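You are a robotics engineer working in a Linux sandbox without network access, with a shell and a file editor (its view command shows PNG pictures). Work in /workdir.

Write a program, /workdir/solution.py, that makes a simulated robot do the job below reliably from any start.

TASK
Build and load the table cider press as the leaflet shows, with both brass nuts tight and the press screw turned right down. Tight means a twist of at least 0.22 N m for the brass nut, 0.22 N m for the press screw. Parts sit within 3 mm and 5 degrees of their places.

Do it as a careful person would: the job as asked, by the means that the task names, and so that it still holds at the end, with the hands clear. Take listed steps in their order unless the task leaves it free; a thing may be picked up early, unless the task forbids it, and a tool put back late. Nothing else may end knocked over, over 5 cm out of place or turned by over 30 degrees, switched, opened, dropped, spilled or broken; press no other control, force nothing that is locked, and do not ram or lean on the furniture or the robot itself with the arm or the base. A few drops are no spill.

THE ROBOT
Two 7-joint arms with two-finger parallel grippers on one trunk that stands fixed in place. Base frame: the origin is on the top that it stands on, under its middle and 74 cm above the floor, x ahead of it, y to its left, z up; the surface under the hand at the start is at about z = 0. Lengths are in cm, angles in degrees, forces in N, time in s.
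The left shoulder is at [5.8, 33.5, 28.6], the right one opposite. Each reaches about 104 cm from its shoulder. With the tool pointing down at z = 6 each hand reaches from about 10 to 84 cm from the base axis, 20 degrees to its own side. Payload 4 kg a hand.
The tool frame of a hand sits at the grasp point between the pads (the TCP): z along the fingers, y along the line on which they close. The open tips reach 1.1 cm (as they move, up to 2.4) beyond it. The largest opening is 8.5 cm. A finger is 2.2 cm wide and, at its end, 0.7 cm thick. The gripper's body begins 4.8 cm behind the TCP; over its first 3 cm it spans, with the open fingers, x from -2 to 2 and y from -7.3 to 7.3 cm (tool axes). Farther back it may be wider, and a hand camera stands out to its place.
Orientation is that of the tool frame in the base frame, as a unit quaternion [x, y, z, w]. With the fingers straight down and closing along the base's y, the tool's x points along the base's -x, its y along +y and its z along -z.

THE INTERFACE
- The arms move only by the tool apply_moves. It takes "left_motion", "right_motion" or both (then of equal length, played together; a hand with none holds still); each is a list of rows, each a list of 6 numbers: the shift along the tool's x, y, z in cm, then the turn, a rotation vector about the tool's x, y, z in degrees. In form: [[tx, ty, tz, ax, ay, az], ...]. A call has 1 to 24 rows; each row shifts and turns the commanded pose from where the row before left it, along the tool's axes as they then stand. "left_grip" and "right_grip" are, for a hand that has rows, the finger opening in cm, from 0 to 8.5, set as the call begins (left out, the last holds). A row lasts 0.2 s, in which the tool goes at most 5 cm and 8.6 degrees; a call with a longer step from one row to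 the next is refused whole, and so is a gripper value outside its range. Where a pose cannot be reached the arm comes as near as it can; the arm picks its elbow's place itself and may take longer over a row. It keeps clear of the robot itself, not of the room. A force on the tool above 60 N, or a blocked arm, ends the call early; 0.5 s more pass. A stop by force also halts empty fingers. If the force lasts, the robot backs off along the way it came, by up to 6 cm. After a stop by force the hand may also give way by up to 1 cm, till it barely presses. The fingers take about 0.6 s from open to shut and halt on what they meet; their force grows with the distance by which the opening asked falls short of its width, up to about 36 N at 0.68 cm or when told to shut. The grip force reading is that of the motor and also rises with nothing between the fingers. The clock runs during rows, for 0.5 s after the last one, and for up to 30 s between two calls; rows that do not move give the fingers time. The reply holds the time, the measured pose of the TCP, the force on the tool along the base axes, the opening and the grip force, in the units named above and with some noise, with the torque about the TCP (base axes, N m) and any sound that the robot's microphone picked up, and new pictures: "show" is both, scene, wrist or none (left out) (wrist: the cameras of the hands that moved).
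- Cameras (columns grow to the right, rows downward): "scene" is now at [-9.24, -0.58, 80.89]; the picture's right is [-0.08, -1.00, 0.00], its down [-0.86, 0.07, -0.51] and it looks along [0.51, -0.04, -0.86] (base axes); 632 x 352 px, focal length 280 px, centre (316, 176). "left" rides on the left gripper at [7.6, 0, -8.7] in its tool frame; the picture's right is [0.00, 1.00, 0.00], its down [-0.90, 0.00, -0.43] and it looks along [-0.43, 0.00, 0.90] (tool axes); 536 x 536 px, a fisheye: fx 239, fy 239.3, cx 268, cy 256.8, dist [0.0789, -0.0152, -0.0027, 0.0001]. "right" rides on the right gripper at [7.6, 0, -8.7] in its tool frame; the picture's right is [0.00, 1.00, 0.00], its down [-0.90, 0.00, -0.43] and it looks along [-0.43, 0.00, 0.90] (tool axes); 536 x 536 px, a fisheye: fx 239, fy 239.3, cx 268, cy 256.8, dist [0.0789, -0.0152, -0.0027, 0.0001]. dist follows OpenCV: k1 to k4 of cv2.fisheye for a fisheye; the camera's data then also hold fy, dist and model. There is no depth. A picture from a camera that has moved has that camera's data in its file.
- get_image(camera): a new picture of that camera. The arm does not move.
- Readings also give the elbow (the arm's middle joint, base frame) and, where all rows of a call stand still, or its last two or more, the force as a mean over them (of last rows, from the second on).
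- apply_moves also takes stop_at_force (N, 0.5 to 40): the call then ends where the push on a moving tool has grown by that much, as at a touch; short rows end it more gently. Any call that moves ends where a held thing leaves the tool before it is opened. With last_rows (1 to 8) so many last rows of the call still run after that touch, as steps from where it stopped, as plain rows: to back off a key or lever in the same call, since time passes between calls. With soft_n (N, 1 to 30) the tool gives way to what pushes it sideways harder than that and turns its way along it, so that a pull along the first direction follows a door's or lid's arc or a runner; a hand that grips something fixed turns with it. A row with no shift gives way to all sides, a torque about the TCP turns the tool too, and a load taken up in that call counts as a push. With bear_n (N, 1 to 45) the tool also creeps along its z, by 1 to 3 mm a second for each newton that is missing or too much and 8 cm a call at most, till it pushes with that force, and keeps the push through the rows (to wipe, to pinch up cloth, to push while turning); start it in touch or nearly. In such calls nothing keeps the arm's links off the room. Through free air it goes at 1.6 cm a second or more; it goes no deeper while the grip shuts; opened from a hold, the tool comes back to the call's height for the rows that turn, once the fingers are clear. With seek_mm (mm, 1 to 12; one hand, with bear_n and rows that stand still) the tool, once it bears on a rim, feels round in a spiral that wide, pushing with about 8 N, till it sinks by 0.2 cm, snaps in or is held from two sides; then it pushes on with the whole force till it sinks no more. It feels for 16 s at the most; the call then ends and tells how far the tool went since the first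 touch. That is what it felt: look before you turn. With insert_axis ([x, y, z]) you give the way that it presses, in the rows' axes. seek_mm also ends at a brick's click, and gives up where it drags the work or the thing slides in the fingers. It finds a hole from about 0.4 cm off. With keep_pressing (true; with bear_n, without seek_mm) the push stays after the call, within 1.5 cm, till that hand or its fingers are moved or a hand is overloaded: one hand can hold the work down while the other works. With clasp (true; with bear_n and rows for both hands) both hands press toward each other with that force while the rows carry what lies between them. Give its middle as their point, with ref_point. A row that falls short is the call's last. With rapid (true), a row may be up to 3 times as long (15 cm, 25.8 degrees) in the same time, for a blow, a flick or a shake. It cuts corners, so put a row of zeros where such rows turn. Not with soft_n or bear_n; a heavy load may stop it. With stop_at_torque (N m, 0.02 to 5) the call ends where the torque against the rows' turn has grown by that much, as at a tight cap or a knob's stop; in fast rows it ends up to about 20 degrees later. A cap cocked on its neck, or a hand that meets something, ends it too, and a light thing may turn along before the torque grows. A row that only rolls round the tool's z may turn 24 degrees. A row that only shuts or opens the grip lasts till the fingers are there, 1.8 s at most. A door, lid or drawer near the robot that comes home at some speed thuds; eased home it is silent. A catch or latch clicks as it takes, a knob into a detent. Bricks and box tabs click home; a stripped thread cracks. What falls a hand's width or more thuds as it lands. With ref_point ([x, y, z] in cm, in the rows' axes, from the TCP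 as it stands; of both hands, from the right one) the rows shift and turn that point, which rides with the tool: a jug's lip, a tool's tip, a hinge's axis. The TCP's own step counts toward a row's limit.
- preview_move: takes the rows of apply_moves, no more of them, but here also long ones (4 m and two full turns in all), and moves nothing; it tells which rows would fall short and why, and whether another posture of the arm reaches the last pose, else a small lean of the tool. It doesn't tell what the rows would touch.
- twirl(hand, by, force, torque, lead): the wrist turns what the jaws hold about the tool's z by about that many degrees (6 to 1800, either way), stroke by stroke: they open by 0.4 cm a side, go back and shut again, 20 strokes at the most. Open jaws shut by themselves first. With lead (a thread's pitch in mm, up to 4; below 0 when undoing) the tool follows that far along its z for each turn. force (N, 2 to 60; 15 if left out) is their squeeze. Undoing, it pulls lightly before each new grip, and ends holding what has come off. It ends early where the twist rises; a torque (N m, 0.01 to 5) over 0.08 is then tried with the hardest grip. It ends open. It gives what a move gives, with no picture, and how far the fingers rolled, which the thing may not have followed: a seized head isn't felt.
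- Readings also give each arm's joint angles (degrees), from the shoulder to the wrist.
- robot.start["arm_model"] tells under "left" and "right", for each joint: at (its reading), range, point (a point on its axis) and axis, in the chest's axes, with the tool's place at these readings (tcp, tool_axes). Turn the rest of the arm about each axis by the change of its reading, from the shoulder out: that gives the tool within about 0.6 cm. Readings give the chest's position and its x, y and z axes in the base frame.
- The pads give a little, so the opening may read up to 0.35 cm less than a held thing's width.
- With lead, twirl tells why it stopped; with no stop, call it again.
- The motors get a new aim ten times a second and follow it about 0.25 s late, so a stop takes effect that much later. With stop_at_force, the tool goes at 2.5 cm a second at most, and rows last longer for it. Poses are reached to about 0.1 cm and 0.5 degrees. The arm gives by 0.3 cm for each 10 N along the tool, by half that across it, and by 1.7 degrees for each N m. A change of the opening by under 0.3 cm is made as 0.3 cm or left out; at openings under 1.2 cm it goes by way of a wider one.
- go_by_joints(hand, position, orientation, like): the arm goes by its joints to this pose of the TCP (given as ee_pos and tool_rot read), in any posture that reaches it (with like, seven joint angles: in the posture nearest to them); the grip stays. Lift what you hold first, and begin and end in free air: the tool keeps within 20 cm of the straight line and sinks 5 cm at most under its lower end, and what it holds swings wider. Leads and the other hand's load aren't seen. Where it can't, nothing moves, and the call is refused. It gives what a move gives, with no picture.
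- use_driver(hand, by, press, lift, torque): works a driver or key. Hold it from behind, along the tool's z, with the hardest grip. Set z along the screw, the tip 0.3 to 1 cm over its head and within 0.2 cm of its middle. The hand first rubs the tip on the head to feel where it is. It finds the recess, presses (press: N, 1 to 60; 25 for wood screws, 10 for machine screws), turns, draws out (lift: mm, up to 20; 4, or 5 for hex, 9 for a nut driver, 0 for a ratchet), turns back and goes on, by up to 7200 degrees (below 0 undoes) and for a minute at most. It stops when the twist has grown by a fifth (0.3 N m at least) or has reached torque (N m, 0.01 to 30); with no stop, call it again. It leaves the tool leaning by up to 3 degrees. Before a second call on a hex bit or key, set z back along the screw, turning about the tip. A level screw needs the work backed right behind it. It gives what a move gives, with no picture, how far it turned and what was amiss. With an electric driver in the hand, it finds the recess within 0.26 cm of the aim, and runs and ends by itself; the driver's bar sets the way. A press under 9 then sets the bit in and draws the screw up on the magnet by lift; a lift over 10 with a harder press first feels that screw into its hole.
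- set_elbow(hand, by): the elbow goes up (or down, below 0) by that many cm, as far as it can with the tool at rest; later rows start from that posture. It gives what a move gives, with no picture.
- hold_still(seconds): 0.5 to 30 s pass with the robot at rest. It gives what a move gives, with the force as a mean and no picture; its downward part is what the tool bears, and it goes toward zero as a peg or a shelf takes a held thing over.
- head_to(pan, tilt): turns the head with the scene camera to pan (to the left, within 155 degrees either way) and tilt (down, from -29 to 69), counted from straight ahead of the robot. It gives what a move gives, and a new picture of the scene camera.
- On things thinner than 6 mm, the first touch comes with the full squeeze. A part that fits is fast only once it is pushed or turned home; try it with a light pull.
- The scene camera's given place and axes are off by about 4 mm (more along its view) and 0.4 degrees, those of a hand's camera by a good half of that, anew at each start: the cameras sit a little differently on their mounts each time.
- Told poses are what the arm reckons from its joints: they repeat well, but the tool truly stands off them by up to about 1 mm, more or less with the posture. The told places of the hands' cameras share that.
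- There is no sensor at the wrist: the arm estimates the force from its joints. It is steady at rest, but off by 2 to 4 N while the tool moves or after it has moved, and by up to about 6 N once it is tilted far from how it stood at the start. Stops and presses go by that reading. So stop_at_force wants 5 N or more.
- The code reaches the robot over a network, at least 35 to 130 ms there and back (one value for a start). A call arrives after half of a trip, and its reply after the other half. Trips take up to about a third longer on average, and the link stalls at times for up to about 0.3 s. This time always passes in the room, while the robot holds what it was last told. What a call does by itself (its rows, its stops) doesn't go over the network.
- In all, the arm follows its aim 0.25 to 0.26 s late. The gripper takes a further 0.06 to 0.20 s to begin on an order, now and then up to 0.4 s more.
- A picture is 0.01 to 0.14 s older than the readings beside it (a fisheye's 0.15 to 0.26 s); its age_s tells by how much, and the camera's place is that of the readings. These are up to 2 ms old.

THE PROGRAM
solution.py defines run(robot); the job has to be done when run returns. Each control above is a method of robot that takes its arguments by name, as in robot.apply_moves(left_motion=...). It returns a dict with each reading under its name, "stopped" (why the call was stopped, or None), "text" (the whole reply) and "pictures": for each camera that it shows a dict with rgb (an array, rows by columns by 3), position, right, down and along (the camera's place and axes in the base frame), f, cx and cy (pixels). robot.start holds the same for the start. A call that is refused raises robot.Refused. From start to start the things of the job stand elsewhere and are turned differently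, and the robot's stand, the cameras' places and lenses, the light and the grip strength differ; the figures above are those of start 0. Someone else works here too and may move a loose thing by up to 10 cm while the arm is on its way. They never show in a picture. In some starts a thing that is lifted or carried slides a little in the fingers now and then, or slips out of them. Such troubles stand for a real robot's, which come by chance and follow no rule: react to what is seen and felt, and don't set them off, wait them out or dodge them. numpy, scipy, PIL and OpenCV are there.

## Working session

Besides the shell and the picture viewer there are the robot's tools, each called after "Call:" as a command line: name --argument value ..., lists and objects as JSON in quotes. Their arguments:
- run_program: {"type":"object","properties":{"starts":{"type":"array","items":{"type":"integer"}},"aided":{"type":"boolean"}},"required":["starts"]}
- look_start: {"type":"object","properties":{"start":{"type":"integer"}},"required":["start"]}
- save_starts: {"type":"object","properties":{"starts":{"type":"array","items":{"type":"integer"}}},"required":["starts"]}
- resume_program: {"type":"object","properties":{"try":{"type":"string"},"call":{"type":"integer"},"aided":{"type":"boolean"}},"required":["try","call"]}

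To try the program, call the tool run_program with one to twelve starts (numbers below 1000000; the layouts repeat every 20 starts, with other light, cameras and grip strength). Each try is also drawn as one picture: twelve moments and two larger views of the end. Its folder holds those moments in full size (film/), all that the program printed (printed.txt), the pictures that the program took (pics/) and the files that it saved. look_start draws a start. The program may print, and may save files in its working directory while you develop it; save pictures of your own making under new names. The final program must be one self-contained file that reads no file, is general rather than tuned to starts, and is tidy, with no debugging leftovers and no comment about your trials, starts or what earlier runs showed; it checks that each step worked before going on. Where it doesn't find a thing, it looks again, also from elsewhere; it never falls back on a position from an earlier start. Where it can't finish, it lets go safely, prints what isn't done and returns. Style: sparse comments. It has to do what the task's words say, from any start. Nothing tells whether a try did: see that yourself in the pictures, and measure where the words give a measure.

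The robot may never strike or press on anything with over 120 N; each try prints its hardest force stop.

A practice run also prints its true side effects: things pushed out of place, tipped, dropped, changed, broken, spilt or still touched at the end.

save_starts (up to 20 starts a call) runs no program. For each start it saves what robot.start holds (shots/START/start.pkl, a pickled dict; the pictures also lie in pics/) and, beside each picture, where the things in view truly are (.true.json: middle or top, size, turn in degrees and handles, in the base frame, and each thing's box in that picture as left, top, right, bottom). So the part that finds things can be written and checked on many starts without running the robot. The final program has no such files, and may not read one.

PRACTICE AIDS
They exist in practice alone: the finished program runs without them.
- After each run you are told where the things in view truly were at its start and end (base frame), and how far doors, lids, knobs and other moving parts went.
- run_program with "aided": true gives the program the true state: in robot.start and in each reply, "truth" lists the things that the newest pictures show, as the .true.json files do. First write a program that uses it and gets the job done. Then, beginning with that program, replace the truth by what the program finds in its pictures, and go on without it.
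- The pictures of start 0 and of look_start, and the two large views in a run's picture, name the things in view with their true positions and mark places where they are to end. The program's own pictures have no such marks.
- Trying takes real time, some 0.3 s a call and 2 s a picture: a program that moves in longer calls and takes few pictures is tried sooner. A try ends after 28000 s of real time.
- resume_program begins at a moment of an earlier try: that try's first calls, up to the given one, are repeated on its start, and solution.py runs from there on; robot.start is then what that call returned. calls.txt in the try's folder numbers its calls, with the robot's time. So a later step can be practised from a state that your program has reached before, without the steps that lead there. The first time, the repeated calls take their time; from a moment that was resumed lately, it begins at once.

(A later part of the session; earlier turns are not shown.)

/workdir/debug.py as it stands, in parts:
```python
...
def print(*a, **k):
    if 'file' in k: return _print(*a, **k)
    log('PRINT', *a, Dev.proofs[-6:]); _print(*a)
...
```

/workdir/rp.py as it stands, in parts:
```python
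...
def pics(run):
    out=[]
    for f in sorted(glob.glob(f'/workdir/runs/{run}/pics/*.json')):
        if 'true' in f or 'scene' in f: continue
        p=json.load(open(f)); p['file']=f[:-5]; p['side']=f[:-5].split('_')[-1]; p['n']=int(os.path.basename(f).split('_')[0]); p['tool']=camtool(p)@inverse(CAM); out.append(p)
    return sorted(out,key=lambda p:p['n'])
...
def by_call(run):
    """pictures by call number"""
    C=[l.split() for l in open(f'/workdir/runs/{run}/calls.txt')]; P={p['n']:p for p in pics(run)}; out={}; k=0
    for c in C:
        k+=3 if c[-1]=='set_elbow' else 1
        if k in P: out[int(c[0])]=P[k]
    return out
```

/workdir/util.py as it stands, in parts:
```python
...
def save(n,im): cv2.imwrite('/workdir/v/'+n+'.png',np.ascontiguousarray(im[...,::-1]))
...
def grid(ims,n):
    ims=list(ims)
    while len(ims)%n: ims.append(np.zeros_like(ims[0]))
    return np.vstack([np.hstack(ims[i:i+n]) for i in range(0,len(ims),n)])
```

View /workdir/runs/024_start118/film.png

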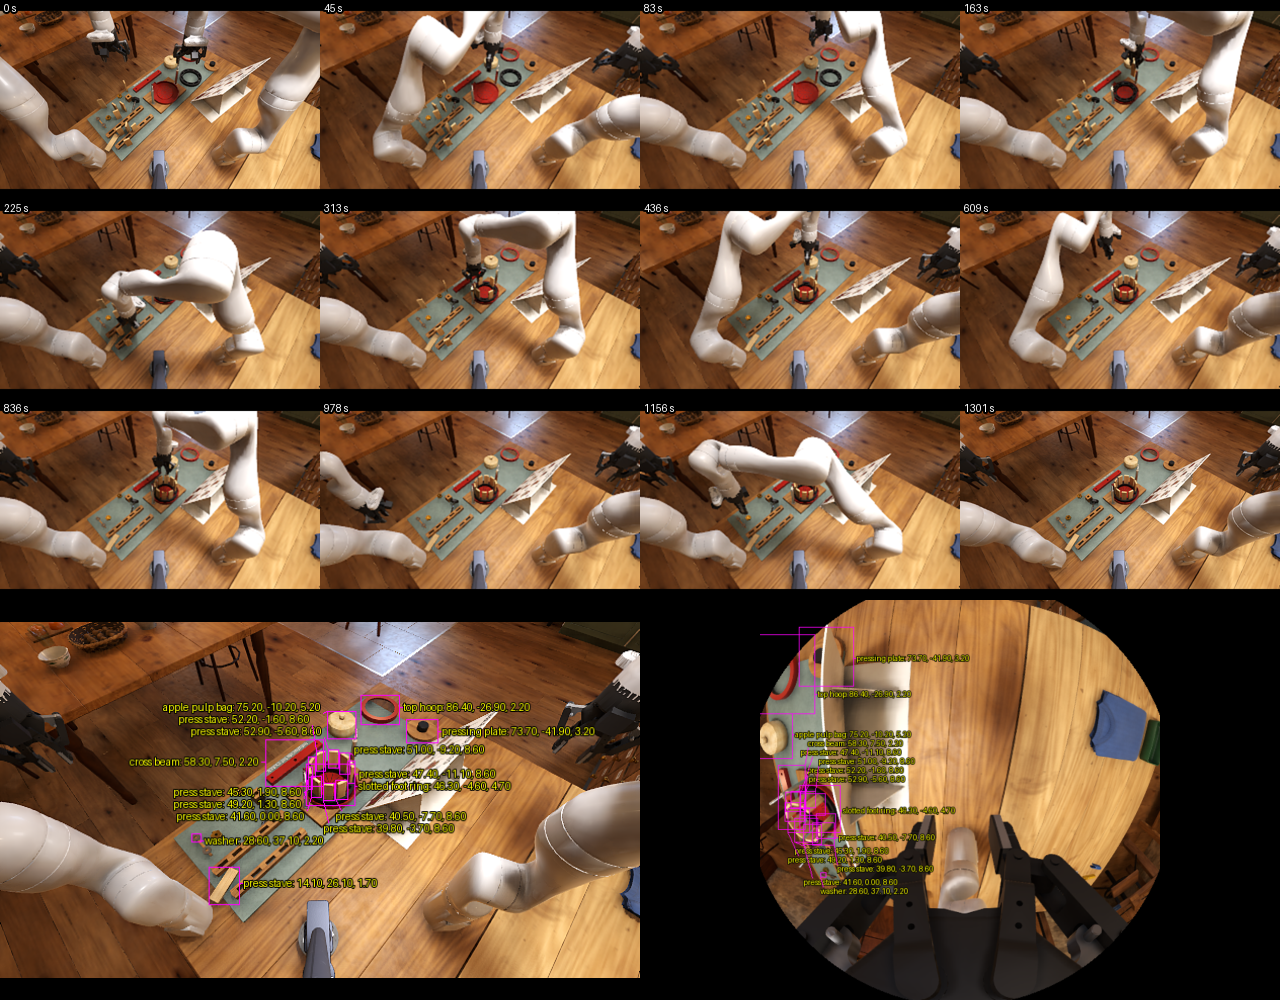

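```bash
cd /workdir; cat src/60_plan.py; cat rp.py q7.py q8.py nc.py
```

```text
# ---------------------------------------------------------------- planning

PITCHES = np.array([0, 12, -12, 24, -24, 36, -36, 45, -45, 52, -52])
RISES = np.array([0, 0.2, 0.4, 0.6, 0.8, 1.1, 1.6, 2.3, 3.2, 4.3, 5.5, 7, 9, 11, 13])
HOVER = 5
IDLE_ARM = Obstacle([Drum(9, -3, 50)])
Plan = collections.namedtuple('Plan', 'cost arm grasp seat')
Stroke = collections.namedtuple('Stroke', 'cost arm thing start end')


class Seat(Thing):
    """A pose that a part is to take, in the press or on a free spot."""

    def __init__(self, shape, T, on=None, entry=0, drop=0.2, cost=0):
        super().__init__(shape, T, on=on)
        self.entry, self.drop, self.cost = entry, drop, cost
        self.above = 11.5 if shape is STAVE and on else entry + 3.5


class Grasp:
    """A thing's pose in the tool frame, and the width between the jaws."""

    def __init__(self, thing, hold, width, cost=0):
        self.thing, self.hold, self.width, self.cost = thing, hold, width, cost

    def tool(self, T=None):
        return (self.thing.T if T is None else T) @ inverse(self.hold)


def tightness(gaps, radii):
    cost = 0.3 * (1 - gaps / (0.8 + 0.5 * radii)).clip(0) ** 2
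    return np.where(gaps > 0.1 * radii, cost, np.inf).sum(-1)


def by_post(thing, base):
    return abs((thing.middle - at(base.T)) @ axis(base.T, 1)) < 2


class Planner:
    def __init__(self, world, arms):
        self.world, self.arms = world, arms
        self.unseen, self.failed = [Thing(Obstacle([Block(400, 400, 0, 26)]), pose())], []

    def obstacles(self, arm, *but):
        idle = [Thing(IDLE_ARM, pose(at(other.park))) for other in self.arms if other is not arm]
        return Solids(self.world.without(arm.load, *but) + idle + self.unseen, bulk=True)

    def tried(self, tool):
        return sum(length(at(T) - at(tool)) < 1 and length(turn_of(inverse(T) @ tool)) < 20 for T in self.failed)

    def seats(self, step):
        """The places of a step that are still open, in every turn that the part may have. The staves next to
        the posts come first, as the fingers have room there only while the neighbours are missing."""
        anchor, base = self.world.all(step.on)[0], self.world.all(BASE)[0]
        filled = [thing.middle for thing in self.world.seated(step.shape)]
        seats = [Seat(step.shape, T @ turn, anchor, step.entry, step.drop)
                 for T in step.places for turn in alike(step.shape, step.turns)]
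        seats = [seat for seat in seats if all(length(seat.middle - place) > 2.5 for place in filled)]
        return [seat for seat in seats if by_post(seat, base)] or seats

    def spots(self, thing, stood):
        """Roomy places on the mat where a thing can be set down: best upright, else lying or as it is held."""
        shape, mat = thing.shape, self.world.all(MAT)[0]
        places = carry(mat.T, mesh(range(-42, 43, 3), range(-12, 13, 3), [MAT_TOP]))
        others = Solids(self.world.without(thing, mat, *self.world.all(TABLE)), bulk=True)
        room = others.distance(places + UP / 2, 25) - shape.size
        costs = np.where(room > 1, 0.4 * (8 - room).clip(0) + 0.02 * length(places - thing.middle), np.inf)
        ways = [(rest @ T, lean(rest) / 7, 0.2) for rest in shape.rests[shape is SCREW:]
                for T in alike(shape, shape.turns if 45 < lean(rest) < 135 else 1)]
        ways += [(down((0, 0, 0), 0) @ thing.local, 40, 2.3)] * isinstance(thing.on, Arm)
        seats = [Seat(shape, stood, entry=4, drop=1.1)] * bool(shape is SCREW and lean(stood) < 45)
        for _ in range(6):
            best = costs.argmin()
            for (T, cost, drop), yaw in itertools.product(ways, range(0, 360, 30)):
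                hull = carry(spin(yaw) @ T, shape.hull)
                foot = (hull.min(0) + hull.max(0)) / 2 * FLAT + hull.min(0) * UP
                seats.append(Seat(shape, moved(spin(yaw) @ T, places[best] - foot), drop=drop, cost=cost + costs[best]))
            costs[length(places - places[best]) < 7] = np.inf
        return seats

    def grasps(self, thing):
        """Ways to take a thing. Staves that lie come before those that stand, as they need more room in the ring."""
        later = 8 * (thing.shape is STAVE and abs(thing.T[2, 2]) > 0.7)
        for point, angle, width, bite, cost in thing.shape.grips:
            site, across = carry(thing.T, point[None])[0], thing.T[:3, :3] @ heading(angle)
            for y in [across, -across] * bool(abs(across[2]) < 0.65):
                frame, z, tip = pose(site), unit(y * y[2] - UP), finger_tip(width)
                frame[:3, :3] = np.column_stack([np.cross(y, z), y, z])
                tools = frame @ pitch(PITCHES) @ pose((bite - tip) * UP)
                corners = carry(tools, mesh((-1.15, 1.15), (-width / 2 - 1.2, width / 2 + 1.2), [tip]))
                lifts = (self.world.floor(corners) + 0.13 - corners[..., 2]).max(-1).clip(0)
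                for tool in moved(tools, np.outer(lifts, z / z[2]))[corners[..., 2].min(-1) + lifts < site[2] - 0.15]:
                    hold = inverse(tool) @ thing.T
                    unseen = carry(hold, thing.shape.middle[None])[0, 0] < -1.5
                    yield Grasp(thing, hold, width, cost + 5 * abs(y[2]) + 1.5 * unseen + 3 * self.tried(tool) + later)

    def jaws(self, grasp, T, around, drop=0, slack=0):
        """The cost, the opening and the height at which the hand best comes to or leaves a thing at a pose."""
        line, itself = raised(grasp.tool(T), RISES), Solids([Thing(grasp.thing.shape, T)], bulk=True)
        shut = around.gaps(line, hand_spheres(grasp.width, grasp.width))
        choices = [(np.inf, grasp.width + 0.9, 0)]
        for gap, cost in (1.8, 0), (0.9, 0.6):
            hand = hand_spheres(grasp.width + gap, grasp.width)
            if itself.gaps(line, hand).min() > 0 and choices[-1][0] > cost:
                gaps = np.minimum.accumulate(np.minimum(shut, around.gaps(line, hand))[::-1])[::-1]
                costs = (cost + tightness(gaps + slack, hand[:, 3]) + 1.5 * RISES)[RISES <= drop]
                choices.append((costs.min(), grasp.width + gap, RISES[costs.argmin()]))
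        return min(choices)

    def best(self, grasps, seats, arms, working):
        """The cheapest way to bring one of the things to one of the seats, or None."""
        if not grasps or not seats:
            return None
        holds = np.array([inverse(grasp.hold) for grasp in grasps])
        starts, ends = np.array([grasp.thing.T for grasp in grasps]) @ holds, np.array([seat.T for seat in seats])
        i, j = np.nonzero(axis(holds, 2) @ ends[:, 2, :3].T < -0.55)
        basic = np.array([grasp.cost + 6 * (grasp.thing.trust < SURE) for grasp in grasps])[i] + \
            np.array([seat.cost for seat in seats])[j]
        costs = []
        for arm in arms:
            (taking, roll), (leaving, last) = arm.effort(starts, HOVER), arm.effort(ends[j] @ holds[i], seats[0].above)
            taking = np.zeros(1) if arm.load else taking + 0.003 * abs(roll - arm.roll)
            costs.append(basic + taking[i] + leaving + 0.003 * abs(last - roll[i]) + (arm is not working))
        around = functools.lru_cache(None)(self.obstacles)

        @functools.lru_cache(None)
        def take(arm, grasp):
            return 0 if arm.load else self.jaws(grasp, grasp.thing.T, around(arm, grasp.thing))[0]

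        best, costs = Plan(np.inf, None, None, None), np.array(costs)
        for a, k in zip(*np.unravel_index(np.argsort(costs, None), costs.shape)):
            cost, arm, grasp, seat = costs[a, k], arms[a], grasps[i[k]], seats[j[k]]
            if cost >= best.cost - 0.3:
                break
            cost += take(arm, grasp)
            if cost < best.cost - 0.3:
                cost += self.jaws(grasp, seat.T, around(arm, grasp.thing), seat.drop)[0]
                if cost < best.cost:
                    best = Plan(cost, arm, grasp, seat)
        return best if best.arm else None

    def fetch(self, step, things, arms, working):
        """A plan that seats one of the things or, failing that, sets one down where it is easier to take.
        One that blocks a seat comes first."""
        seats = self.seats(step)
        things = [thing for thing in things if any(length(seat.middle - thing.middle) < 2 for seat in seats)] or things
        plan = self.best([grasp for thing in things for grasp in self.grasps(thing)], seats, arms, working)
        if plan and plan.grasp.thing.trust >= SURE:
            return plan
        detours = [self.detour(step, thing, arms, working) for thing in things if thing.trust >= SURE or not plan]
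        return min(filter(None, detours), key=first, default=plan)

    def detour(self, step, thing, arms, working):
        """A plan that sets the thing down, on a spot from which it can be seated or else set down more upright."""
        grasps, stood, plans = list(self.grasps(thing)), thing.T, []
        spots, next_spots = self.spots(thing, stood), self.spots(thing, stood)
        while len(plans) < 10 and (plan := self.best(grasps, spots, arms, working)):
            thing.T = plan.seat.T
            there = list(self.grasps(thing))
            onward = (self.best(there, self.seats(step), self.arms, plan.arm)
                      or self.best(there, next_spots, self.arms, plan.arm))
            thing.T = stood
            if onward and onward.seat.on:
                return plan
            plans.append(plan._replace(cost=plan.cost + 20 + (onward.cost if onward else 50)))
            for spot in spots:
                if abs(np.diag(inverse(spot.T) @ plan.seat.T)).min() > 0.7:
                    spot.cost += 20 if length(spot.middle - plan.seat.middle) < 2 else 1
        return min(plans, key=first, default=None)

    def shove(self, step, thing):
        """A stroke of the shut fingers that pushes a thing to where it can be taken, or None."""
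        stood, hull, middle, hand, strokes = thing.T, thing.hull, thing.middle, hand_spheres(0, 0), []
        others = Solids(self.world.without(thing), bulk=True)
        table = np.vstack([hull, self.world.all(MAT)[0].hull, *[arm.shoulder for arm in self.arms]])
        table = cv2.convexHull(np.float32(table[:, :2]))
        yaw, tilt = mesh(range(0, 360, 30), PITCHES[:7]).T
        tools = down((0, 0, 0), yaw) @ pitch(tilt) @ pose(-finger_tip(0) * UP)
        tools = raised(tools, 0.15 + 1.15 * np.sin(np.radians(abs(tilt))))
        for way, far in itertools.product(heading(np.arange(0, 360, 15)), (4, 8)):
            line = np.outer(range(far + 1), way)
            gaps = others.distance(hull + line[:, None]).min(-1)
            off_table = cv2.pointPolygonTest(table, (middle + line[-1])[:2].tolist(), False) < 0
            if off_table or gaps.min() < min(gaps[0], 0) - 0.2:
                continue
            behind = ((middle - hull) @ way)[abs((hull - middle) @ np.cross(UP, way)) < 1.5].max() + 2
            line = middle * FLAT + np.outer(np.arange(far + 2) - behind, way)
            line[:, 2] = self.world.floor(line[:, None] + 1.4 * heading(np.arange(8) * 45)).max()
            thing.T = moved(stood, far * way)
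            onward = line[0, 2] < middle[2] and self.detour(step, thing, self.arms, None)
            thing.T = stood
            for arm in self.arms * bool(onward):
                costs = arm.effort(moved(tools, line[[0, -1], None]), HOVER)[0].sum(0)
                around, itself = self.obstacles(arm, thing), Solids([thing], bulk=True)
                for i in np.argsort(costs)[:np.isfinite(costs).sum()]:
                    start, end = moved(tools[i], line[[0, -1]])
                    path = np.vstack([raised(start, RISES), between(start, end), raised(end, RISES)])
                    gaps = around.gaps(path, hand).min(0) - 0.4 * (hand[:, 3] - hand[0, 3])
                    cost = tightness(gaps, hand[:, 3]) + costs[i] + onward.cost
                    if np.isfinite(cost) and itself.gaps(path[:len(RISES)], hand).min() > 0.2 and not self.tried(start):
                        strokes.append(Stroke(cost, arm, thing, start, end))
                        break
        return min(strokes, key=first, default=None)

    def vantage(self, arm, poses, costs):
        """The cheapest of the poses that is free and in reach, and its cost."""
        effort, roll = arm.effort(poses)
        costs, around = costs + effort + 0.004 * abs(roll - arm.roll), self.obstacles(arm)
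        for i in np.argsort(costs)[:np.isfinite(costs).sum()]:
            if around.gaps(poses[i], arm.spheres(8.5)).min() > 2:
                return poses[i], costs[i]
        return None, np.inf

    def outlook(self, arm, place, height):
        """A pose from which the hand's camera looks down on a place."""
        yaw, tilt, back, rise = mesh(range(0, 360, 30), (0, 15, 30), (0, 6, 12, 18, 26, 34), (0, 5, 10, 16)).T
        eyes = place * FLAT + np.outer(height + rise, UP) + np.outer(back, arm.inward(down(place, 0)))
        poses = down(eyes, yaw) @ pitch(tilt) @ pose(-CAMERA)
        return self.vantage(arm, poses, 0.15 * (back + rise) + 0.04 * angle_between(place - eyes, axis(poses, 2)))

    def peek(self, arm, grasp):
        """A pose on the way down to a grasp that clears all loose things and gives a view of the thing."""
        tool, place = grasp.tool(), grasp.thing.middle
        rise, back, pull = mesh((4, 7, 10, 14, 19, 25), (7, 3, 0, -4), (0, 6, 12)).T
        shifts = np.outer(rise, UP) - np.outer(back, unit(axis(tool, 0) * FLAT)) + np.outer(pull, arm.inward(tool))
        poses = moved(tool, shifts + HOVER * UP)
        aside = angle_between(place - at(poses @ pose(CAMERA)), axis(tool, 2))
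        costs = np.where(aside < 33, 0.1 * (rise + pull - back) + 0.5 * (15.5 - at(poses)[:, 2]).clip(0), np.inf)
        return min(self.vantage(arm, poses, costs - 100), self.outlook(arm, place, 28), key=operator.itemgetter(1))[0]

    def route(self, arm, goal, opening):
        """Up, across and down again, as low as keeps clear of everything; the way is bent where it has to be."""
        ends, spheres, around = np.array([arm.T, goal]), arm.spheres(opening), self.obstacles(arm)
        hang = (at(ends)[:, 2:] - carry(ends, spheres[:, :3])[..., 2] + spheres[:, 3]).max()
        near = np.minimum(around.gaps(ends, spheres).min(-1) - 0.2, 0.05)
        across = np.diff(at(ends), axis=0)[0] * FLAT

        def corners(height, bow):
            tops = []
            for end in ends:
                top = raised(end, max(height + hang, at(ends)[:, 2].max() * (height == 0), at(end)[2]) - at(end)[2])
                pulled = moved(top, np.outer(range(0, 30, 2), arm.inward(top)))
                tops.append(at(pulled[np.argmax(arm.posture(pulled)[1] > min(0.3, arm.posture(end)[1] - 0.01))]))
            return np.array([tops[0], (tops[0] + tops[1]) / 2 + bow * unit(np.cross(UP, across)), tops[1]])

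        def judged(places):
            path = arm.sweep([at(ends[0]), *places, at(goal)], goal)
            away = length((at(path) - at(ends)[:, None]) * FLAT)
            turn = length(turn_of(inverse(ends)[:, None] @ path))
            margin = np.minimum((near[:, None] + 0.4 * away + 0.04 * turn).min(0), 2)
            spare = np.minimum(arm.posture(path)[1] + 0.7 - min(0, arm.posture(ends[0])[1]),
                               around.gaps(path, spheres).min(-1) - margin)
            return spare.min() + 0.02 * spare.clip(max=0).sum(), places, path

        heights = [0] * bool(length(across) < 13) + [13.5, 17, 20.5, 24, 29, 34]
        ways = sorted(mesh(heights, (0, 10, -10, 20, -20)).tolist(), key=lambda way: way[0] + 0.6 * abs(way[1]))
        best, random = (-np.inf, None, None), np.random.default_rng(0)
        for way in ways + [None] * 200:
            places = corners(*way) if way else best[1] + random.normal(0, 3, (3, 3)) * (random.random((3, 1)) < 0.6)
            best = max(best, judged(places), key=first)
            if best[0] >= 0:
                break
        if best[0] < -1.5:
            raise Trouble('no free way for the hand')
        return best[2]
# offline replay helpers for dev runs
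from dev import *
import json
from PIL import Image
RESUME=''
_d=open('/workdir/debug.py').read(); exec(_d[:_d.index('def true_near')].replace("def log(","def _log("))
_S=survey(20)[0]['start']
class _R: start=_S; Refused=Exception
def camtool(p):
    u,_,v=np.linalg.svd(np.column_stack([p[k] for k in ('right','down','along')])); T=np.eye(4); T[:3,:3]=u@v; T[:3,3]=p['position']; return T
_a=Arm(_R,'left'); CAM=inverse(_a.T)@camtool(_S['pictures']['left'])
def pics(run):
    out=[]
    for f in sorted(glob.glob(f'/workdir/runs/{run}/pics/*.json')):
        if 'true' in f or 'scene' in f: continue
        p=json.load(open(f)); p['file']=f[:-5]; p['side']=f[:-5].split('_')[-1]; p['n']=int(os.path.basename(f).split('_')[0]); p['tool']=camtool(p)@inverse(CAM); out.append(p)
    return sorted(out,key=lambda p:p['n'])
def setup(run,n):
    job=Job(_R); unstate(job,load(f'/workdir/runs/{run}/state{n}.pkl')); return job
def view_of(job,p,opening):
    a=[x for x in job.arms if x.side==p['side']][0]; r=dict(a.reading); r[a.side+'_ee_pos']=at(p['tool']); r[a.side+'_tool_rot']=Rotation.from_matrix(p['tool'][:3,:3]).as_quat(); r[a.side+'_opening']=opening; a.reading=r
    q=dict(p); q['rgb']=np.array(Image.open(p['file']+'.png').convert('RGB'))
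    for k in ('position','right','down','along'): q[k]=np.array(q[k])
    return View(q,a.mount,p['tool'],opening)
def first_state(run): return min(int(os.path.basename(f)[5:-4]) for f in glob.glob(f'/workdir/runs/{run}/state*.pkl'))
def survey_views(run,n=16):
    job=setup(run,first_state(run)); P=[p for p in pics(run) if p['n']>0][:n]
    return job,[view_of(job,p,8.5) for p in P]
def truth0(run):
    f=sorted(glob.glob(f'/workdir/runs/{run}/pics/*scene*.true.json'))
    return json.load(open(f[0])) if f else None
def by_call(run):
    """pictures by call number"""
    C=[l.split() for l in open(f'/workdir/runs/{run}/calls.txt')]; P={p['n']:p for p in pics(run)}; out={}; k=0
    for c in C:
        k+=3 if c[-1]=='set_elbow' else 1
        if k in P: out[int(c[0])]=P[k]
    return out
from rp import *
import sys
run=sys.argv[1]; a,b=int(sys.argv[2]),int(sys.argv[3])
P=[p for p in pics(run) if a<=p['n']<=b]
for p in P: print(p['n'],p['side'][0],at(p['tool']).round(1),round(180-float(lean(p['tool']))),p.get('time'),end=' | ')
from rp import *
import sys
from PIL import Image
def crop(p,pt,r=45,s=320):
    q=dict(p); 
    for k in ('position','right','down','along'): q[k]=np.array(q[k])
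    import util
    uv=util.proj(q,np.array(pt,float)); im=np.array(Image.open(p['file']+'.png').convert('RGB'))
    M=np.array([[s/2/r,0,s/2-uv[0]*s/2/r],[0,s/2/r,s/2-uv[1]*s/2/r]]); o=cv2.warpAffine(im,M,(s,s),flags=cv2.INTER_CUBIC)
    cv2.putText(o,str(p['n']),(5,20),0,.7,(0,255,255),2); return o
if __name__=='__main__':
    P={p['n']:p for p in pics('021_start101')}
    L=[(455,(35.7,34.3,2)),(457,(35.7,34.3,2)),(474,(35.7,31.9,2)),(491,(34.1,31.2,2)),(508,(32.9,30.1,2)),(510,(32.9,30.1,2)),(516,(57.6,-8.9,25)),(520,(57.6,-8.9,23)),(526,(57.6,-8.9,21)),(528,(42.1,6.7,21)),(547,(42.1,6.7,20)),(551,(57.6,-8.9,21)),(554,(57.6,-8.9,21)),(572,(57.6,-8.9,20)),(574,(57.6,-8.9,20)),(598,(57.6,-8.9,20))]
    save('a',grid([crop(P[n],pt,55) for n,pt in L],4))
from rp import *
import rp
CAL=load('/workdir/cal.pkl')
def world(run):
    job=Job(rp._R); m,B,M=CAL[run]
    for a,x in zip(job.arms,m): a.mount[:]=x
    job.world.things+= [Thing(MAT,M,True),Thing(BASE,B,True)]
    return job
def picks():
    for run in CAL:
        P=[p for p in pics(run) if p['n']>0]; B=CAL[run][1]; studs=carry(B,np.array([[-11,0,0],[11,0,0.]]))
        for i,p in enumerate(P[:-3]):
            z=at(p['tool'])[2]; q=P[i+1]['tool']
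            if 8.4<z<9.0 and 180-lean(p['tool'])<26 and length((studs-at(q))*FLAT).min()<1.5 and 27.2<at(q)[2]<28.3 and i>60:
                yield run,P[i-1],p,P[i+1:i+6]
```

```bash
cd /workdir; export OMP_NUM_THREADS=1; python3 q7.py 024_start118 0 900 | tr '|' '\n' | awk '{$NF="";print}' | paste - - - | cut -c1-150 | head -130; cat runs/020_start78/printed.txt
```

```text
0 l [41.8 19.2 36.9] 0 	0 r [ 43.5 -14.7 33.2] 0 	6 r [48.3 -5.2 29.9] 0 
9 r [45. -5.6 30. ] 0 	12 r [46.3 -2.5 30. ] 0 	18 l [47.9 -4.2 29.8] 0 
21 l [45. -3.4 30. ] 0 	25 l [45.9 -6.6 30. ] 0 	28 l [ 35.7 -19.4 29.2] 0 
30 l [21.6 -5.2 29.4] 0 	33 l [22.2 11.1 29.2] 0 	35 l [10.2 15.5 29.3] 0 
38 l [25.7 25.6 29.3] 0 	40 l [37.8 13.5 29.3] 0 	45 r [ 51. -22.3 29.3] 0 
48 r [ 62.9 -34.4 29.3] 0 	50 r [ 69.7 -22.5 29.2] 0 	53 r [ 64.7 -13.3 29.2] 0 
56 r [ 57.7 -33.4 19.7] 0 	58 r [ 66.9 -27.2 9.7] 0 	66 r [53.2 -3.5 12.2] 0 
69 r [53.1 -3.6 9.6] 1 	76 r [53. -3.6 12.6] 1 	78 r [39.9 17.1 20.6] 0 
81 r [34.3 21.4 16.6] 0 	88 r [50.8 -9.2 25.4] 0 	91 r [50.7 -9.2 17.1] 0 
98 r [50.8 -9.1 18.7] 0 	101 r [21.1 10.4 20.5] 0 	103 r [20.9 17.3 16.6] 0 
112 r [41.6 0. 25.3] 0 	116 r [41.4 -0. 17.1] 0 	123 r [41.4 -0. 18.8] 0 
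125 r [18.4 15.5 20.6] 0 	127 r [20.5 13.3 16.5] 0 	134 r [40.2 -7.8 25.4] 0 
138 r [40.3 -7.8 17.2] 0 	144 r [40.3 -7.8 18.9] 0 	147 r [22.7 21. 20.4] 0 
149 r [29.1 24.1 16.6] 0 	156 r [52.1 -1.6 25.6] 0 	159 r [52.1 -1.6 17.1] 0 
166 r [52.2 -1.5 18.8] 0 	168 r [29.3 20.3 20.6] 0 	170 r [33.6 25.8 16.6] 0 
177 r [45.1 1.8 25.5] 0 	180 r [45.2 1.9 17.1] 0 	186 r [45.2 1.9 18.8] 0 
189 r [18.6 20.9 20.6] 0 	191 r [18.8 20.9 16.5] 0 	198 r [49.3 1.2 25.2] 0 
201 r [49.4 1.1 17.2] 1 	207 r [49.3 1.1 18.9] 0 	210 r [43.6 18.7 20.5] 12 
212 r [50. 21.6 16.6] 12 	218 r [ 47.1 -11.1 25.7] 12 	222 r [ 47.1 -11.3 17.2] 11 
229 r [ 47.1 -11.3 18.9] 12 	231 r [16.1 9.8 20.6] 12 	233 r [12.8 15.8 16.7] 12 
240 r [39.6 -3.9 25.5] 12 	243 r [39.8 -4. 17.2] 12 	250 r [39.7 -4. 19. ] 11 
253 l [38.4 27.8 20.7] 0 	255 l [36.9 34.8 16.7] 0 	262 l [52.7 -5.7 25.9] 0 
265 l [53. -5.7 17.2] 0 	272 l [53.1 -5.6 19. ] 0 	276 r [17.7 24.1 15.9] 12 
278 r [14.4 25.9 8.8] 12 	285 r [19. 22. 22.2] 0 	287 r [16.7 10. 22.2] 0 
290 r [ 9.8 15.1 20.6] 15 	292 r [17.5 25. 32.3] 0 	294 r [20.3 18.7 21.2] 0 
296 r [30.9 9.1 21.2] 0 	298 r [39.9 -4.7 21.2] 0 	300 r [ 27.2 -17.3 21.2] 0 
303 r [ 36. -16.1 21.3] 0 	305 r [48.9 -3.4 21.3] 0 	307 r [57.9 2.8 21.2] 0 
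309 r [45. 15.5 21.3] 0 	311 r [33.5 24.5 21.2] 0 	313 r [14.7 -4.8 21.2] 0 
315 r [ 46.1 -39.2 21.4] 0 	320 r [ 69.1 -41.6 21.1] 0 	322 r [ 70.5 -35.4 21.2] 0 
324 r [ 57.9 -22.8 21.2] 0 	326 r [72.9 -9.8 19.6] 15 	328 r [ 79.9 -23.4 19.5] 15 
331 l [23.7 34.4 21.3] 0 	335 l [ 9.4 15.6 21.3] 0 	337 l [11.3 12.1 21.3] 0 
339 l [24. -0.6 21.2] 0 	341 l [35.7 15.9 21.3] 0 	343 l [45.6 31.4 21.2] 0 
345 l [29.2 45.1 21.2] 0 	347 l [58.5 18.7 21.2] 0 	350 l [63.5 5.9 21.3] 0 
352 l [54.7 -5.9 21.2] 0 	354 l [41.9 6.9 21.2] 0 	356 l [32.9 -6.8 21.3] 0 
358 l [ 41.9 -18.6 26.2] 0 	387 r [ 31.3 -41.4 22.3] 1 	389 r [ 38.2 -35.2 22.2] 0 
391 r [ 49.3 -46.9 22.3] 0 	393 r [ 41.3 -49.3 22.2] 0 	395 r [ 37.5 -43.1 22.2] 0 
397 r [ 28.3 -41.9 22.3] 0 	400 r [ 19.5 -43.7 22.1] 0 	402 r [ 31.5 -49.7 22.2] 0 
404 r [ 58. -24. 21.2] 0 	406 r [ 67. -12.2 21.3] 0 	408 r [54.2 0.5 21.3] 0 
410 r [41.4 13.3 21.2] 0 	412 r [25.9 23.2 21.1] 0 	415 r [23.6 25.8 21.2] 0 
417 r [13.6 15.8 21.3] 0 	419 r [23.7 0.4 21.2] 0 	422 r [ 32.6 -13.5 21.2] 0 
424 r [ 41.4 -12.2 21.3] 0 	426 r [51.4 15.7 21.3] 0 	428 r [72.8 -8. 19.4] 15 
430 r [ 79.3 -20.6 19.6] 15 	432 r [ 78.4 -31.4 19.6] 15 	434 r [ 66.9 -37.6 21.2] 0 
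438 l [26.1 41.2 21.2] 0 	440 l [37.9 32.2 21.3] 0 	443 l [64.2 10.4 21.3] 0 
447 r [18.2 24.1 15.6] 12 	449 r [14.3 26. 8.8] 12 	455 r [18.8 22.1 22.2] 0 
458 r [16.7 10. 22.1] 0 	461 r [ 9.8 15.1 20.6] 15 	463 r [17.6 25. 32.2] 0 
465 r [23.2 21.5 21.3] 0 	467 r [34.1 11.8 21.2] 0 	469 r [43.1 -2. 21.3] 0 
471 r [ 30.3 -14.6 21.2] 0 	473 r [ 39.3 -13.3 21.3] 0 	476 r [49.2 -3.4 21.1] 0 
478 r [61.9 1.8 21.3] 1 	480 r [52.1 11.7 21.2] 0 	482 r [39.4 24.5 21.2] 0 
484 r [13.8 -0.8 21.3] 0 	486 r [11.5 14.6 21.3] 0 	490 r [ 59.5 -26.1 21. ] 0 
492 r [ 64.8 -13.4 21.3] 0 	494 r [70.5 -9. 19.6] 15 	496 r [ 77. -21.7 19.5] 15 
498 r [ 73.7 -32.6 21.2] 0 	501 r [ 68.5 -37.8 21.3] 0 	504 l [23.9 40. 21.2] 0 
508 r [17.9 24. 15.7] 12 	510 r [14.4 25.8 8.8] 12 	517 r [19.1 21. 21.9] 0 
520 r [15.7 9.7 22.2] 0 	523 r [ 9.7 16. 20.6] 15 	525 r [18.4 25.3 32.2] 0 
528 r [18.1 24.1 15.8] 12 	530 r [19.3 19. 22.2] 0 	532 r [17.4 10.6 22.2] 0 
535 r [ 9.6 18.2 20.6] 15 	540 l [20.6 43.8 22.2] 0 	544 r [17.6 24.1 15.8] 12 
546 r [14.4 25.9 8.8] 12 	552 r [19. 21.3 22.2] 0 	555 r [16. 9.8 22.3] 0 
558 r [ 9.7 15.8 20.5] 15 	560 r [18.1 25.2 32.2] 0 	563 r [26.6 23.5 21.3] 0 
565 r [36.5 7.9 21.2] 0 	567 r [45.4 -5.8 21.3] 0 	569 r [ 36.5 -17.5 21.2] 0 
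572 r [ 45.5 -16.2 21.2] 0 	574 r [54.4 -4.6 21.3] 0 	576 r [64.5 -2.1 21.2] 0 
578 r [51.7 10.6 21.2] 0 	580 r [41.8 20.6 21.2] 0 	582 r [16.4 -4.9 21.1] 0 
584 r [13.9 10.7 21.3] 0 	588 r [ 62. -29.8 21.2] 0 	590 r [ 67. -17.3 21.2] 0 
593 r [ 72.9 -12.8 19.5] 15 	595 r [ 79.5 -25.1 19.6] 15 	597 r [ 78.6 -36.5 19.6] 15 
599 r [ 70.9 -41.8 21.3] 1 	602 l [25.3 39.8 21.3] 0 	606 r [18.1 24.1 15.8] 12 
609 r [19.3 21.6 22.2] 0 	611 r [16.4 9.7 22.2] 0 	614 r [ 9.9 15.5 20.6] 15 
616 r [18.1 25.1 32.3] 0 	619 r [25.1 26.6 21.3] 0 	621 r [34.1 12.7 21.2] 0 
623 r [21.3 0.1 21.3] 0 	625 r [ 30.4 -11.7 21.2] 0 	627 r [ 43. -11.4 21.2] 0 
629 r [53. -1.5 21.2] 0 	631 r [42.9 14. 21.2] 0 	634 r [15.1 16.6 21.1] 0 
638 r [ 59.5 -23.1 21.3] 0 	640 r [ 65.7 -14.2 21.2] 0 	642 r [75. -9.7 19.6] 15 
644 r [ 79.9 -30.8 19.6] 15 	646 r [ 68.4 -36.8 21.1] 0 	648 r [ 83.6 -19.9 18.7] 30 
652 l [27.8 41.9 21.3] 0 	654 l [39.4 32.9 21.3] 0 	656 l [52.1 20.1 21.2] 0 
658 l [64.8 7.5 21.2] 0 	660 l [65.6 8.4 21.3] 0 	662 l [53.9 -0.5 21.2] 1 
664 l [41.1 12.2 21.4] 0 	666 l [28.4 25. 21.3] 0 	669 l [22.1 41.5 21.3] 0 
671 l [31.2 53.2 21.3] 0 	674 l [47.6 41.4 21.3] 0 	676 l [64. 27.7 21.3] 0 
679 l [70.6 3.3 19.6] 15 	681 l [ 43.8 -10.4 21.3] 0 	683 l [28.4 -0.4 21.2] 0 
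685 l [15.6 12.2 21.4] 0 	687 l [ 3. 17.6 26.3] 0 	691 r [ 56.5 -23.2 21.1] 0 
694 r [ 66.4 -13.1 21.2] 0 	696 r [ 74.7 -30. 19.6] 15 	698 r [ 66.4 -38.5 21.3] 0 
700 r [ 84.5 -19. 18.5] 30 		
Trying again: a press screw has moved
Trying again: the fingers do not get down to the stave
Trying again: the press screw is not in its place
```

```bash
cd /workdir; export OMP_NUM_THREADS=1; cat > /tmp/a.py <<'E'
import sys; sys.path.insert(0,'/workdir')
from q8 import *
P={p['n']:p for p in pics('024_start118')}
ims=[np.array(Image.open(P[n]['file']+'.png').convert('RGB')) for n in (276,278,290,356,358,387)]
save('a',grid(ims,3))
C=by_call('024_start118'); inv={p['n']:c for c,p in C.items()}
print({n:inv.get(n) for n in (272,276,278,285,292,356,358,387,447,449,455,508,510,517,544,546,552)})
E
python3 /tmp/a.py; sed -n 255,270p runs/024_start118/calls.txt | paste - - - -; sed -n 325,362p runs/024_start118/calls.txt | paste - - - -; cat runs/024_start118/printed.txt | tail -12; ls runs/024_start118/film
```

```text
{272: 258, 276: 262, 278: 264, 285: 271, 292: 278, 356: 338, 358: 340, 387: 369, 447: 419, 449: 421, 455: 427, 508: 472, 510: 474, 517: 481, 544: 502, 546: None, 552: 506}
255 504.0 s apply_moves	256 505.0 s apply_moves	257 506.8 s apply_moves	258 507.7 s apply_moves
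259 510.2 s apply_moves	260 511.2 s apply_moves	261 513.0 s apply_moves	262 513.9 s apply_moves
263 518.9 s apply_moves	264 519.9 s apply_moves	265 521.7 s apply_moves	266 522.6 s apply_moves
267 525.0 s apply_moves	268 526.0 s apply_moves	269 527.8 s apply_moves	270 528.7 s apply_moves
325 639.4 s apply_moves	326 640.5 s apply_moves	327 641.7 s apply_moves	328 642.8 s apply_moves
329 643.8 s apply_moves	330 645.0 s apply_moves	331 646.2 s apply_moves	332 647.5 s apply_moves
333 648.9 s apply_moves	334 650.1 s apply_moves	335 651.3 s apply_moves	336 652.4 s apply_moves
337 653.5 s apply_moves	338 654.5 s apply_moves	339 655.5 s apply_moves	340 656.7 s apply_moves
341 657.6 s apply_moves	342 658.8 s apply_moves	343 659.8 s apply_moves	344 660.7 s apply_moves
345 662.5 s apply_moves	346 663.5 s apply_moves	347 665.2 s apply_moves	348 666.2 s apply_moves
349 668.6 s apply_moves	350 669.5 s apply_moves	351 670.9 s apply_moves	352 671.9 s apply_moves
353 674.3 s apply_moves	354 675.2 s apply_moves	355 677.6 s apply_moves	356 678.5 s apply_moves
357 680.3 s apply_moves	358 681.3 s apply_moves	359 686.8 s apply_moves	360 687.7 s apply_moves
361 690.3 s apply_moves	362 691.2 s apply_moves		
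Trying again: no way to take the stave where it was
Trying again: the stave is hard to get at
Trying again: no way to take the stave where it was
Stopping: no way to take the stave where it was
Not done: stave, 9 of 10 in place
Not done: top hoop, 0 of 1 in place
Not done: pulp bag, 0 of 1 in place
Not done: pressing plate, 0 of 1 in place
Not done: beam, 0 of 1 in place
Not done: washer, 0 of 2 in place
Not done: brass nut, 0 of 2 in place
Not done: press screw, 0 of 1 in place
00_0s.png
01_45s.png
02_83s.png
03_163s.png
04_225s.png
05_313s.png
06_436s.png
07_609s.png
08_836s.png
09_978s.png
10_1156s.png
11_1301s.png
```

View /workdir/v/a.png

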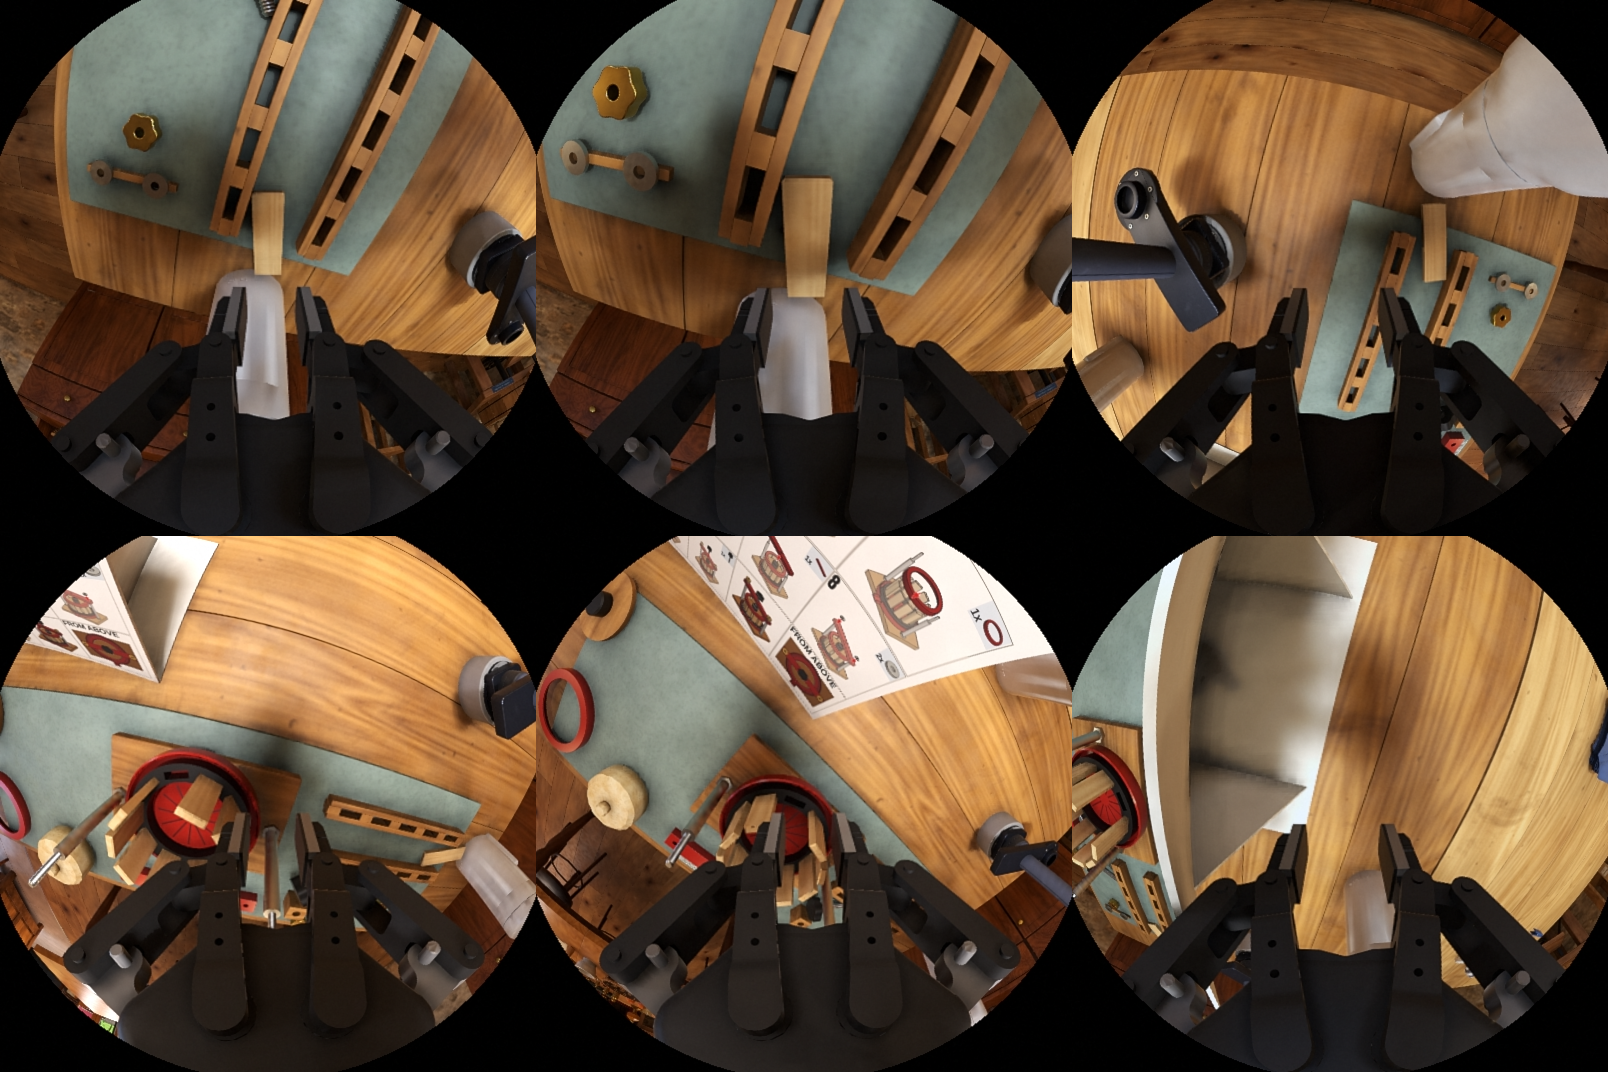

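```bash
cd /workdir; sed -n 236,348p runs/024_start118/calls.txt | awk '{printf "%s %.1f %s\n",$1,$2-p,substr($4,1,3); p=$2}' | paste - - - - - - - -; grep -n "stave" runs/022_start78/log.txt | grep -v "seated\|BRING" | cut -c1-260 | sed -n 1,12p; sed -n 1,60p runs/023_start78/log.txt | cut -c1-240 | grep -v "^      "; cat runs/024_start118/pics/358_left.json
```

```text
236 453.2 app	237 10.4 app	238 5.0 app	239 1.0 app	240 6.9 app	241 0.9 app	242 2.3 app	243 1.2 app
244 1.5 app	245 4.6 app	246 1.6 set	247 1.0 app	248 1.8 app	249 0.9 app	250 2.6 app	251 1.0 set
252 1.0 app	253 2.5 app	254 1.0 app	255 3.6 app	256 1.0 app	257 1.8 app	258 0.9 app	259 2.5 app
260 1.0 app	261 1.8 app	262 0.9 app	263 5.0 app	264 1.0 app	265 1.8 app	266 0.9 app	267 2.4 app
268 1.0 app	269 1.8 app	270 0.9 app	271 1.8 app	272 0.9 app	273 2.6 app	274 1.0 app	275 4.6 app
276 1.0 app	277 5.4 app	278 1.4 app	279 1.4 set	280 1.0 app	281 4.0 app	282 0.9 app	283 1.8 app
284 0.9 app	285 2.0 app	286 1.0 app	287 1.8 app	288 0.9 app	289 4.2 app	290 2.2 app	291 0.9 app
292 5.4 app	293 2.4 app	294 0.9 app	295 10.9 app	296 0.9 app	297 1.8 app	298 1.0 app	299 2.0 app
300 0.9 app	301 1.9 app	302 1.0 app	303 2.1 app	304 1.0 app	305 2.8 app	306 0.9 app	307 2.4 app
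308 0.9 app	309 1.8 app	310 1.0 app	311 2.0 app	312 0.9 app	313 2.9 app	314 0.9 app	315 1.8 app
316 1.0 app	317 4.1 app	318 1.2 set	319 2.9 app	320 2.6 app	321 1.3 app	322 1.8 app	323 1.4 app
324 1.2 app	325 1.0 app	326 1.1 app	327 1.2 app	328 1.1 app	329 1.0 app	330 1.2 app	331 1.2 app
332 1.3 app	333 1.4 app	334 1.2 app	335 1.2 app	336 1.1 app	337 1.1 app	338 1.0 app	339 1.0 app
340 1.2 app	341 0.9 app	342 1.2 app	343 1.0 app	344 0.9 app	345 1.8 app	346 1.0 app	347 1.7 app
348 1.0 app							
13:      stave [29.2 24.2  6.2] 0.73  
14:      stave [33.6 25.8  6.2] 0.72  
15:      stave [36.8 34.8  6.2] 0.72  
16:      stave [12.8 16.1  6.2] 0.66  
17:      stave [34.5 21.4  6.2] 0.68  
18:      stave [50.3 21.9  6.2] 0.72  
19:      stave [21.  17.3  6.2] 0.57  
20:      stave [18.9 21.1  6.2] 0.51  
21:      stave [20.6 13.4  6.2] 0.51  
22:      stave [14.3 26.1  1.7] 0.72 89 
41:[58 150]  confirm [-0.    0.12 -0.  ] [('asher', 0.72), ('stave', 0.8), ('stave', 0.86), ('stave', 0.73), ('stave', 0.77), ('stave', 0.76)] err [-4.14 -4.1  -0.  ] lean 0.0/0
43:[60 154]  confirm [ 0.04 -0.02  0.  ] [('asher', 0.66), ('stave', 0.71), ('stave', 0.86), ('stave', 0.72), ('stave', 0.75), ('stave', 0.66)] err [-4.1  -4.12 -0.  ] lean 0.0/0
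[7 18]    call set_elbow {'by': 20} [45.83 -2.48 30.04] F [-0.2, 0.0, 0.3] T [-0.1, -0.09, 0.05] o 8.53 j7 -111.3  ['right hand out of reach, approached as far as the arm can: row 1']
[30 69]    call set_elbow {'by': 20} [ 50.92 -22.32  29.33] F [-0.5, 0.3, 1.0] T [-0.02, -0.23, 0.15] o 8.53 j7 -1.8  ['right hand out of reach, approached as far as the arm can: row 1']
[37 79] SURVEY [array([-0.11,  0.2 ,  0.19, -0.17,  0.18,  0.09]), array([ 0.16,  0.1 , -0.32,  0.07,  0.1 ,  0.03])] missing [] 
[37 79] BRING beam
[37 79]  plan right 4.55 [58.41  7.5   2.2 ] w 3.4 tilt 0.0 0.0 to [46.37 -4.6  17.8 ] 
[39 114]  confirm [ 0.   -0.03  0.  ] [('beam', 0.89)] err [0.11 0.06 0.  ] lean 0.0/0
[39 114]  plan right 4.32 [58.41  7.46  2.2 ] w 3.4 tilt 0.0 0.0 to [46.37 -4.6  17.8 ] 
[41 117] PRINT Trying again: the beam is not where it was [('beam', 0.51), ('beam', 0.54), ('beam', 0.51)]
[49 132] REVIEW (array([58.41,  7.46]), 22) missing [] foot ring [ 60.9 -24.    2.3] 0.77 ; top hoop [ 86.4 -26.9   2.2] 0.88 ; pulp bag [ 75.3 -10.3   5.2] 0.69 ; pressing plate [ 73.2 -42.5   3.1] 0.64 ; stave [29.2 24.1  6.2] 0.75 ; stav
[49 132] BRING beam
[49 132]  plan right 1.14 [55.1  10.59  2.2 ] w 3.4 tilt 0.0 0.0 to [46.38 -4.58 17.8 ] 
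[51 137]  confirm [ 0.04 -0.03  0.  ] [('beam', 0.83), ('stave', 0.86)] err [0.04 0.06 0.  ] lean 0.0/0
[51 137]  plan right 0.96 [55.14 10.56  2.2 ] w 3.4 tilt 0.0 0.0 to [46.38 -4.58 17.8 ] 
[53 140]  confirm [ 0.05 -0.03  0.  ] [('beam', 0.66), ('stave', 0.74)] err [0.09 0.02 0.  ] lean 0.0/0
[57 147]  picked 3.41
[59 151]  sight hold [ 0. -0.  0.] [ 0. -0.  0.] seat [0.03 0.01 0.  ] [0.43, 0.23, 0.1, 0.09, 0.03, 0.66] err [ 0.03 -0.02 -0.05] lean 0.0/0
[62 155]  sight hold [ 0.  0. -0.] [ 0. -0.  0.] seat [-0.02  0.04  0.  ] [0.57, 0.14, 0.09, 0.09, 0.06, 0.7] err [ 0.13 -0.02 -0.01] lean 0.3/0
[65 161]  release at [ 0.02 -0.03  0.  ] F [1.4, -0.2, -3.6]
[68 165]  seated [-0.01  0.1   0.  ] [('beam', 0.56)] err [0.08 0.07 0.  ] lean 0.0/0
[68 165] BRING washer
[68 165]  plan right 3.16 [24.45 32.87  2.2 ] w 2.6 tilt 0.0 0.0 to [38.61  3.24 19.  ] 
[70 172]  confirm [ 0.    0.04 -0.  ] [('asher', 0.9), ('stave', 0.75), ('stave', 0.7), ('stave', 0.72), ('stave', 0.7)] err [-4.15 -4.19 -0.  ] lean 0.0/0
[70 172]  plan right 2.76 [24.45 32.91  2.2 ] w 2.6 tilt 0.0 0.0 to [38.61  3.24 19.  ] 
[72 176]  confirm [-0.02 -0.01  0.  ] [('asher', 0.79), ('stave', 0.68), ('stave', 0.76), ('stave', 0.63), ('stave', 0.69)] err [-4.16 -4.2  -0.  ] lean 0.0/0
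[76 183]  picked 2.44
[78 188]  sight hold [0. 0. 0.] [0. 0. 0.] seat [-0.04 -0.05 -0.  ] [0.57, 0.44, 0.24, 0.09, 0.11, 0.64] err [  9.89 -33.92  22.71] lean 0.1/0
[81 192]    call set_elbow {'by': 20} [38.62  3.25 24.42] F [0.3, 0.3, 1.6] T [-0.06, 0.01, 0.21] o 2.44 j7 -36.7  ['right hand out of reach, approached as far as the arm can: row 1']
[82 193]  sight hold [ 0. -0.  0.] [-0. -0.  0.] seat [0.03 0.02 0.  ] [0.51, 0.32, 0.13, 0.01, 0.08, 0.68] err [  9.99 -33.86  20.32] lean 0.1/0
[85 197]  release at [-0.05 -0.12  0.54] F [-0.2, 0.5, 1.4]
[88 201]  seated [-0.03 -0.04  0.  ] [('asher', 0.6)] err [  9.97 -33.93  16.8 ] lean 0.0/0
[88 201] BRING washer
[88 201]  plan right 3.52 [28.68 37.12  2.2 ] w 2.6 tilt 12.0 12.0 to [ 54.19 -12.31  19.  ] 
[90 205]  confirm [-0.01  0.05 -0.  ] [('asher', 0.95), ('stave', 0.69), ('stave', 0.67)] err [ 0.08  0.06 -0.  ] lean 0.0/0
[90 205]  plan right 3.47 [28.68 37.16  2.2 ] w 2.6 tilt 12.0 12.0 to [ 54.19 -12.31  19.  ] 
[92 209]  confirm [ 0.   -0.02  0.  ] [('asher', 0.93), ('stave', 0.64), ('stave', 0.68)] err [ 0.08  0.04 -0.  ] lean 0.0/0
{"position": [42.01, -26.08, 34.86], "right": [-1.0, -0.0028, 0.0006], "down": [-0.0023, 0.9022, 0.4314], "along": [-0.0018, 0.4314, -0.9022], "f": 239.0, "cx": 268.0, "cy": 256.8, "fy": 239.3, "dist": [0.0789, -0.0152, -0.0027, 0.0001], "model": "fisheye", "age_s": 0.229}
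```

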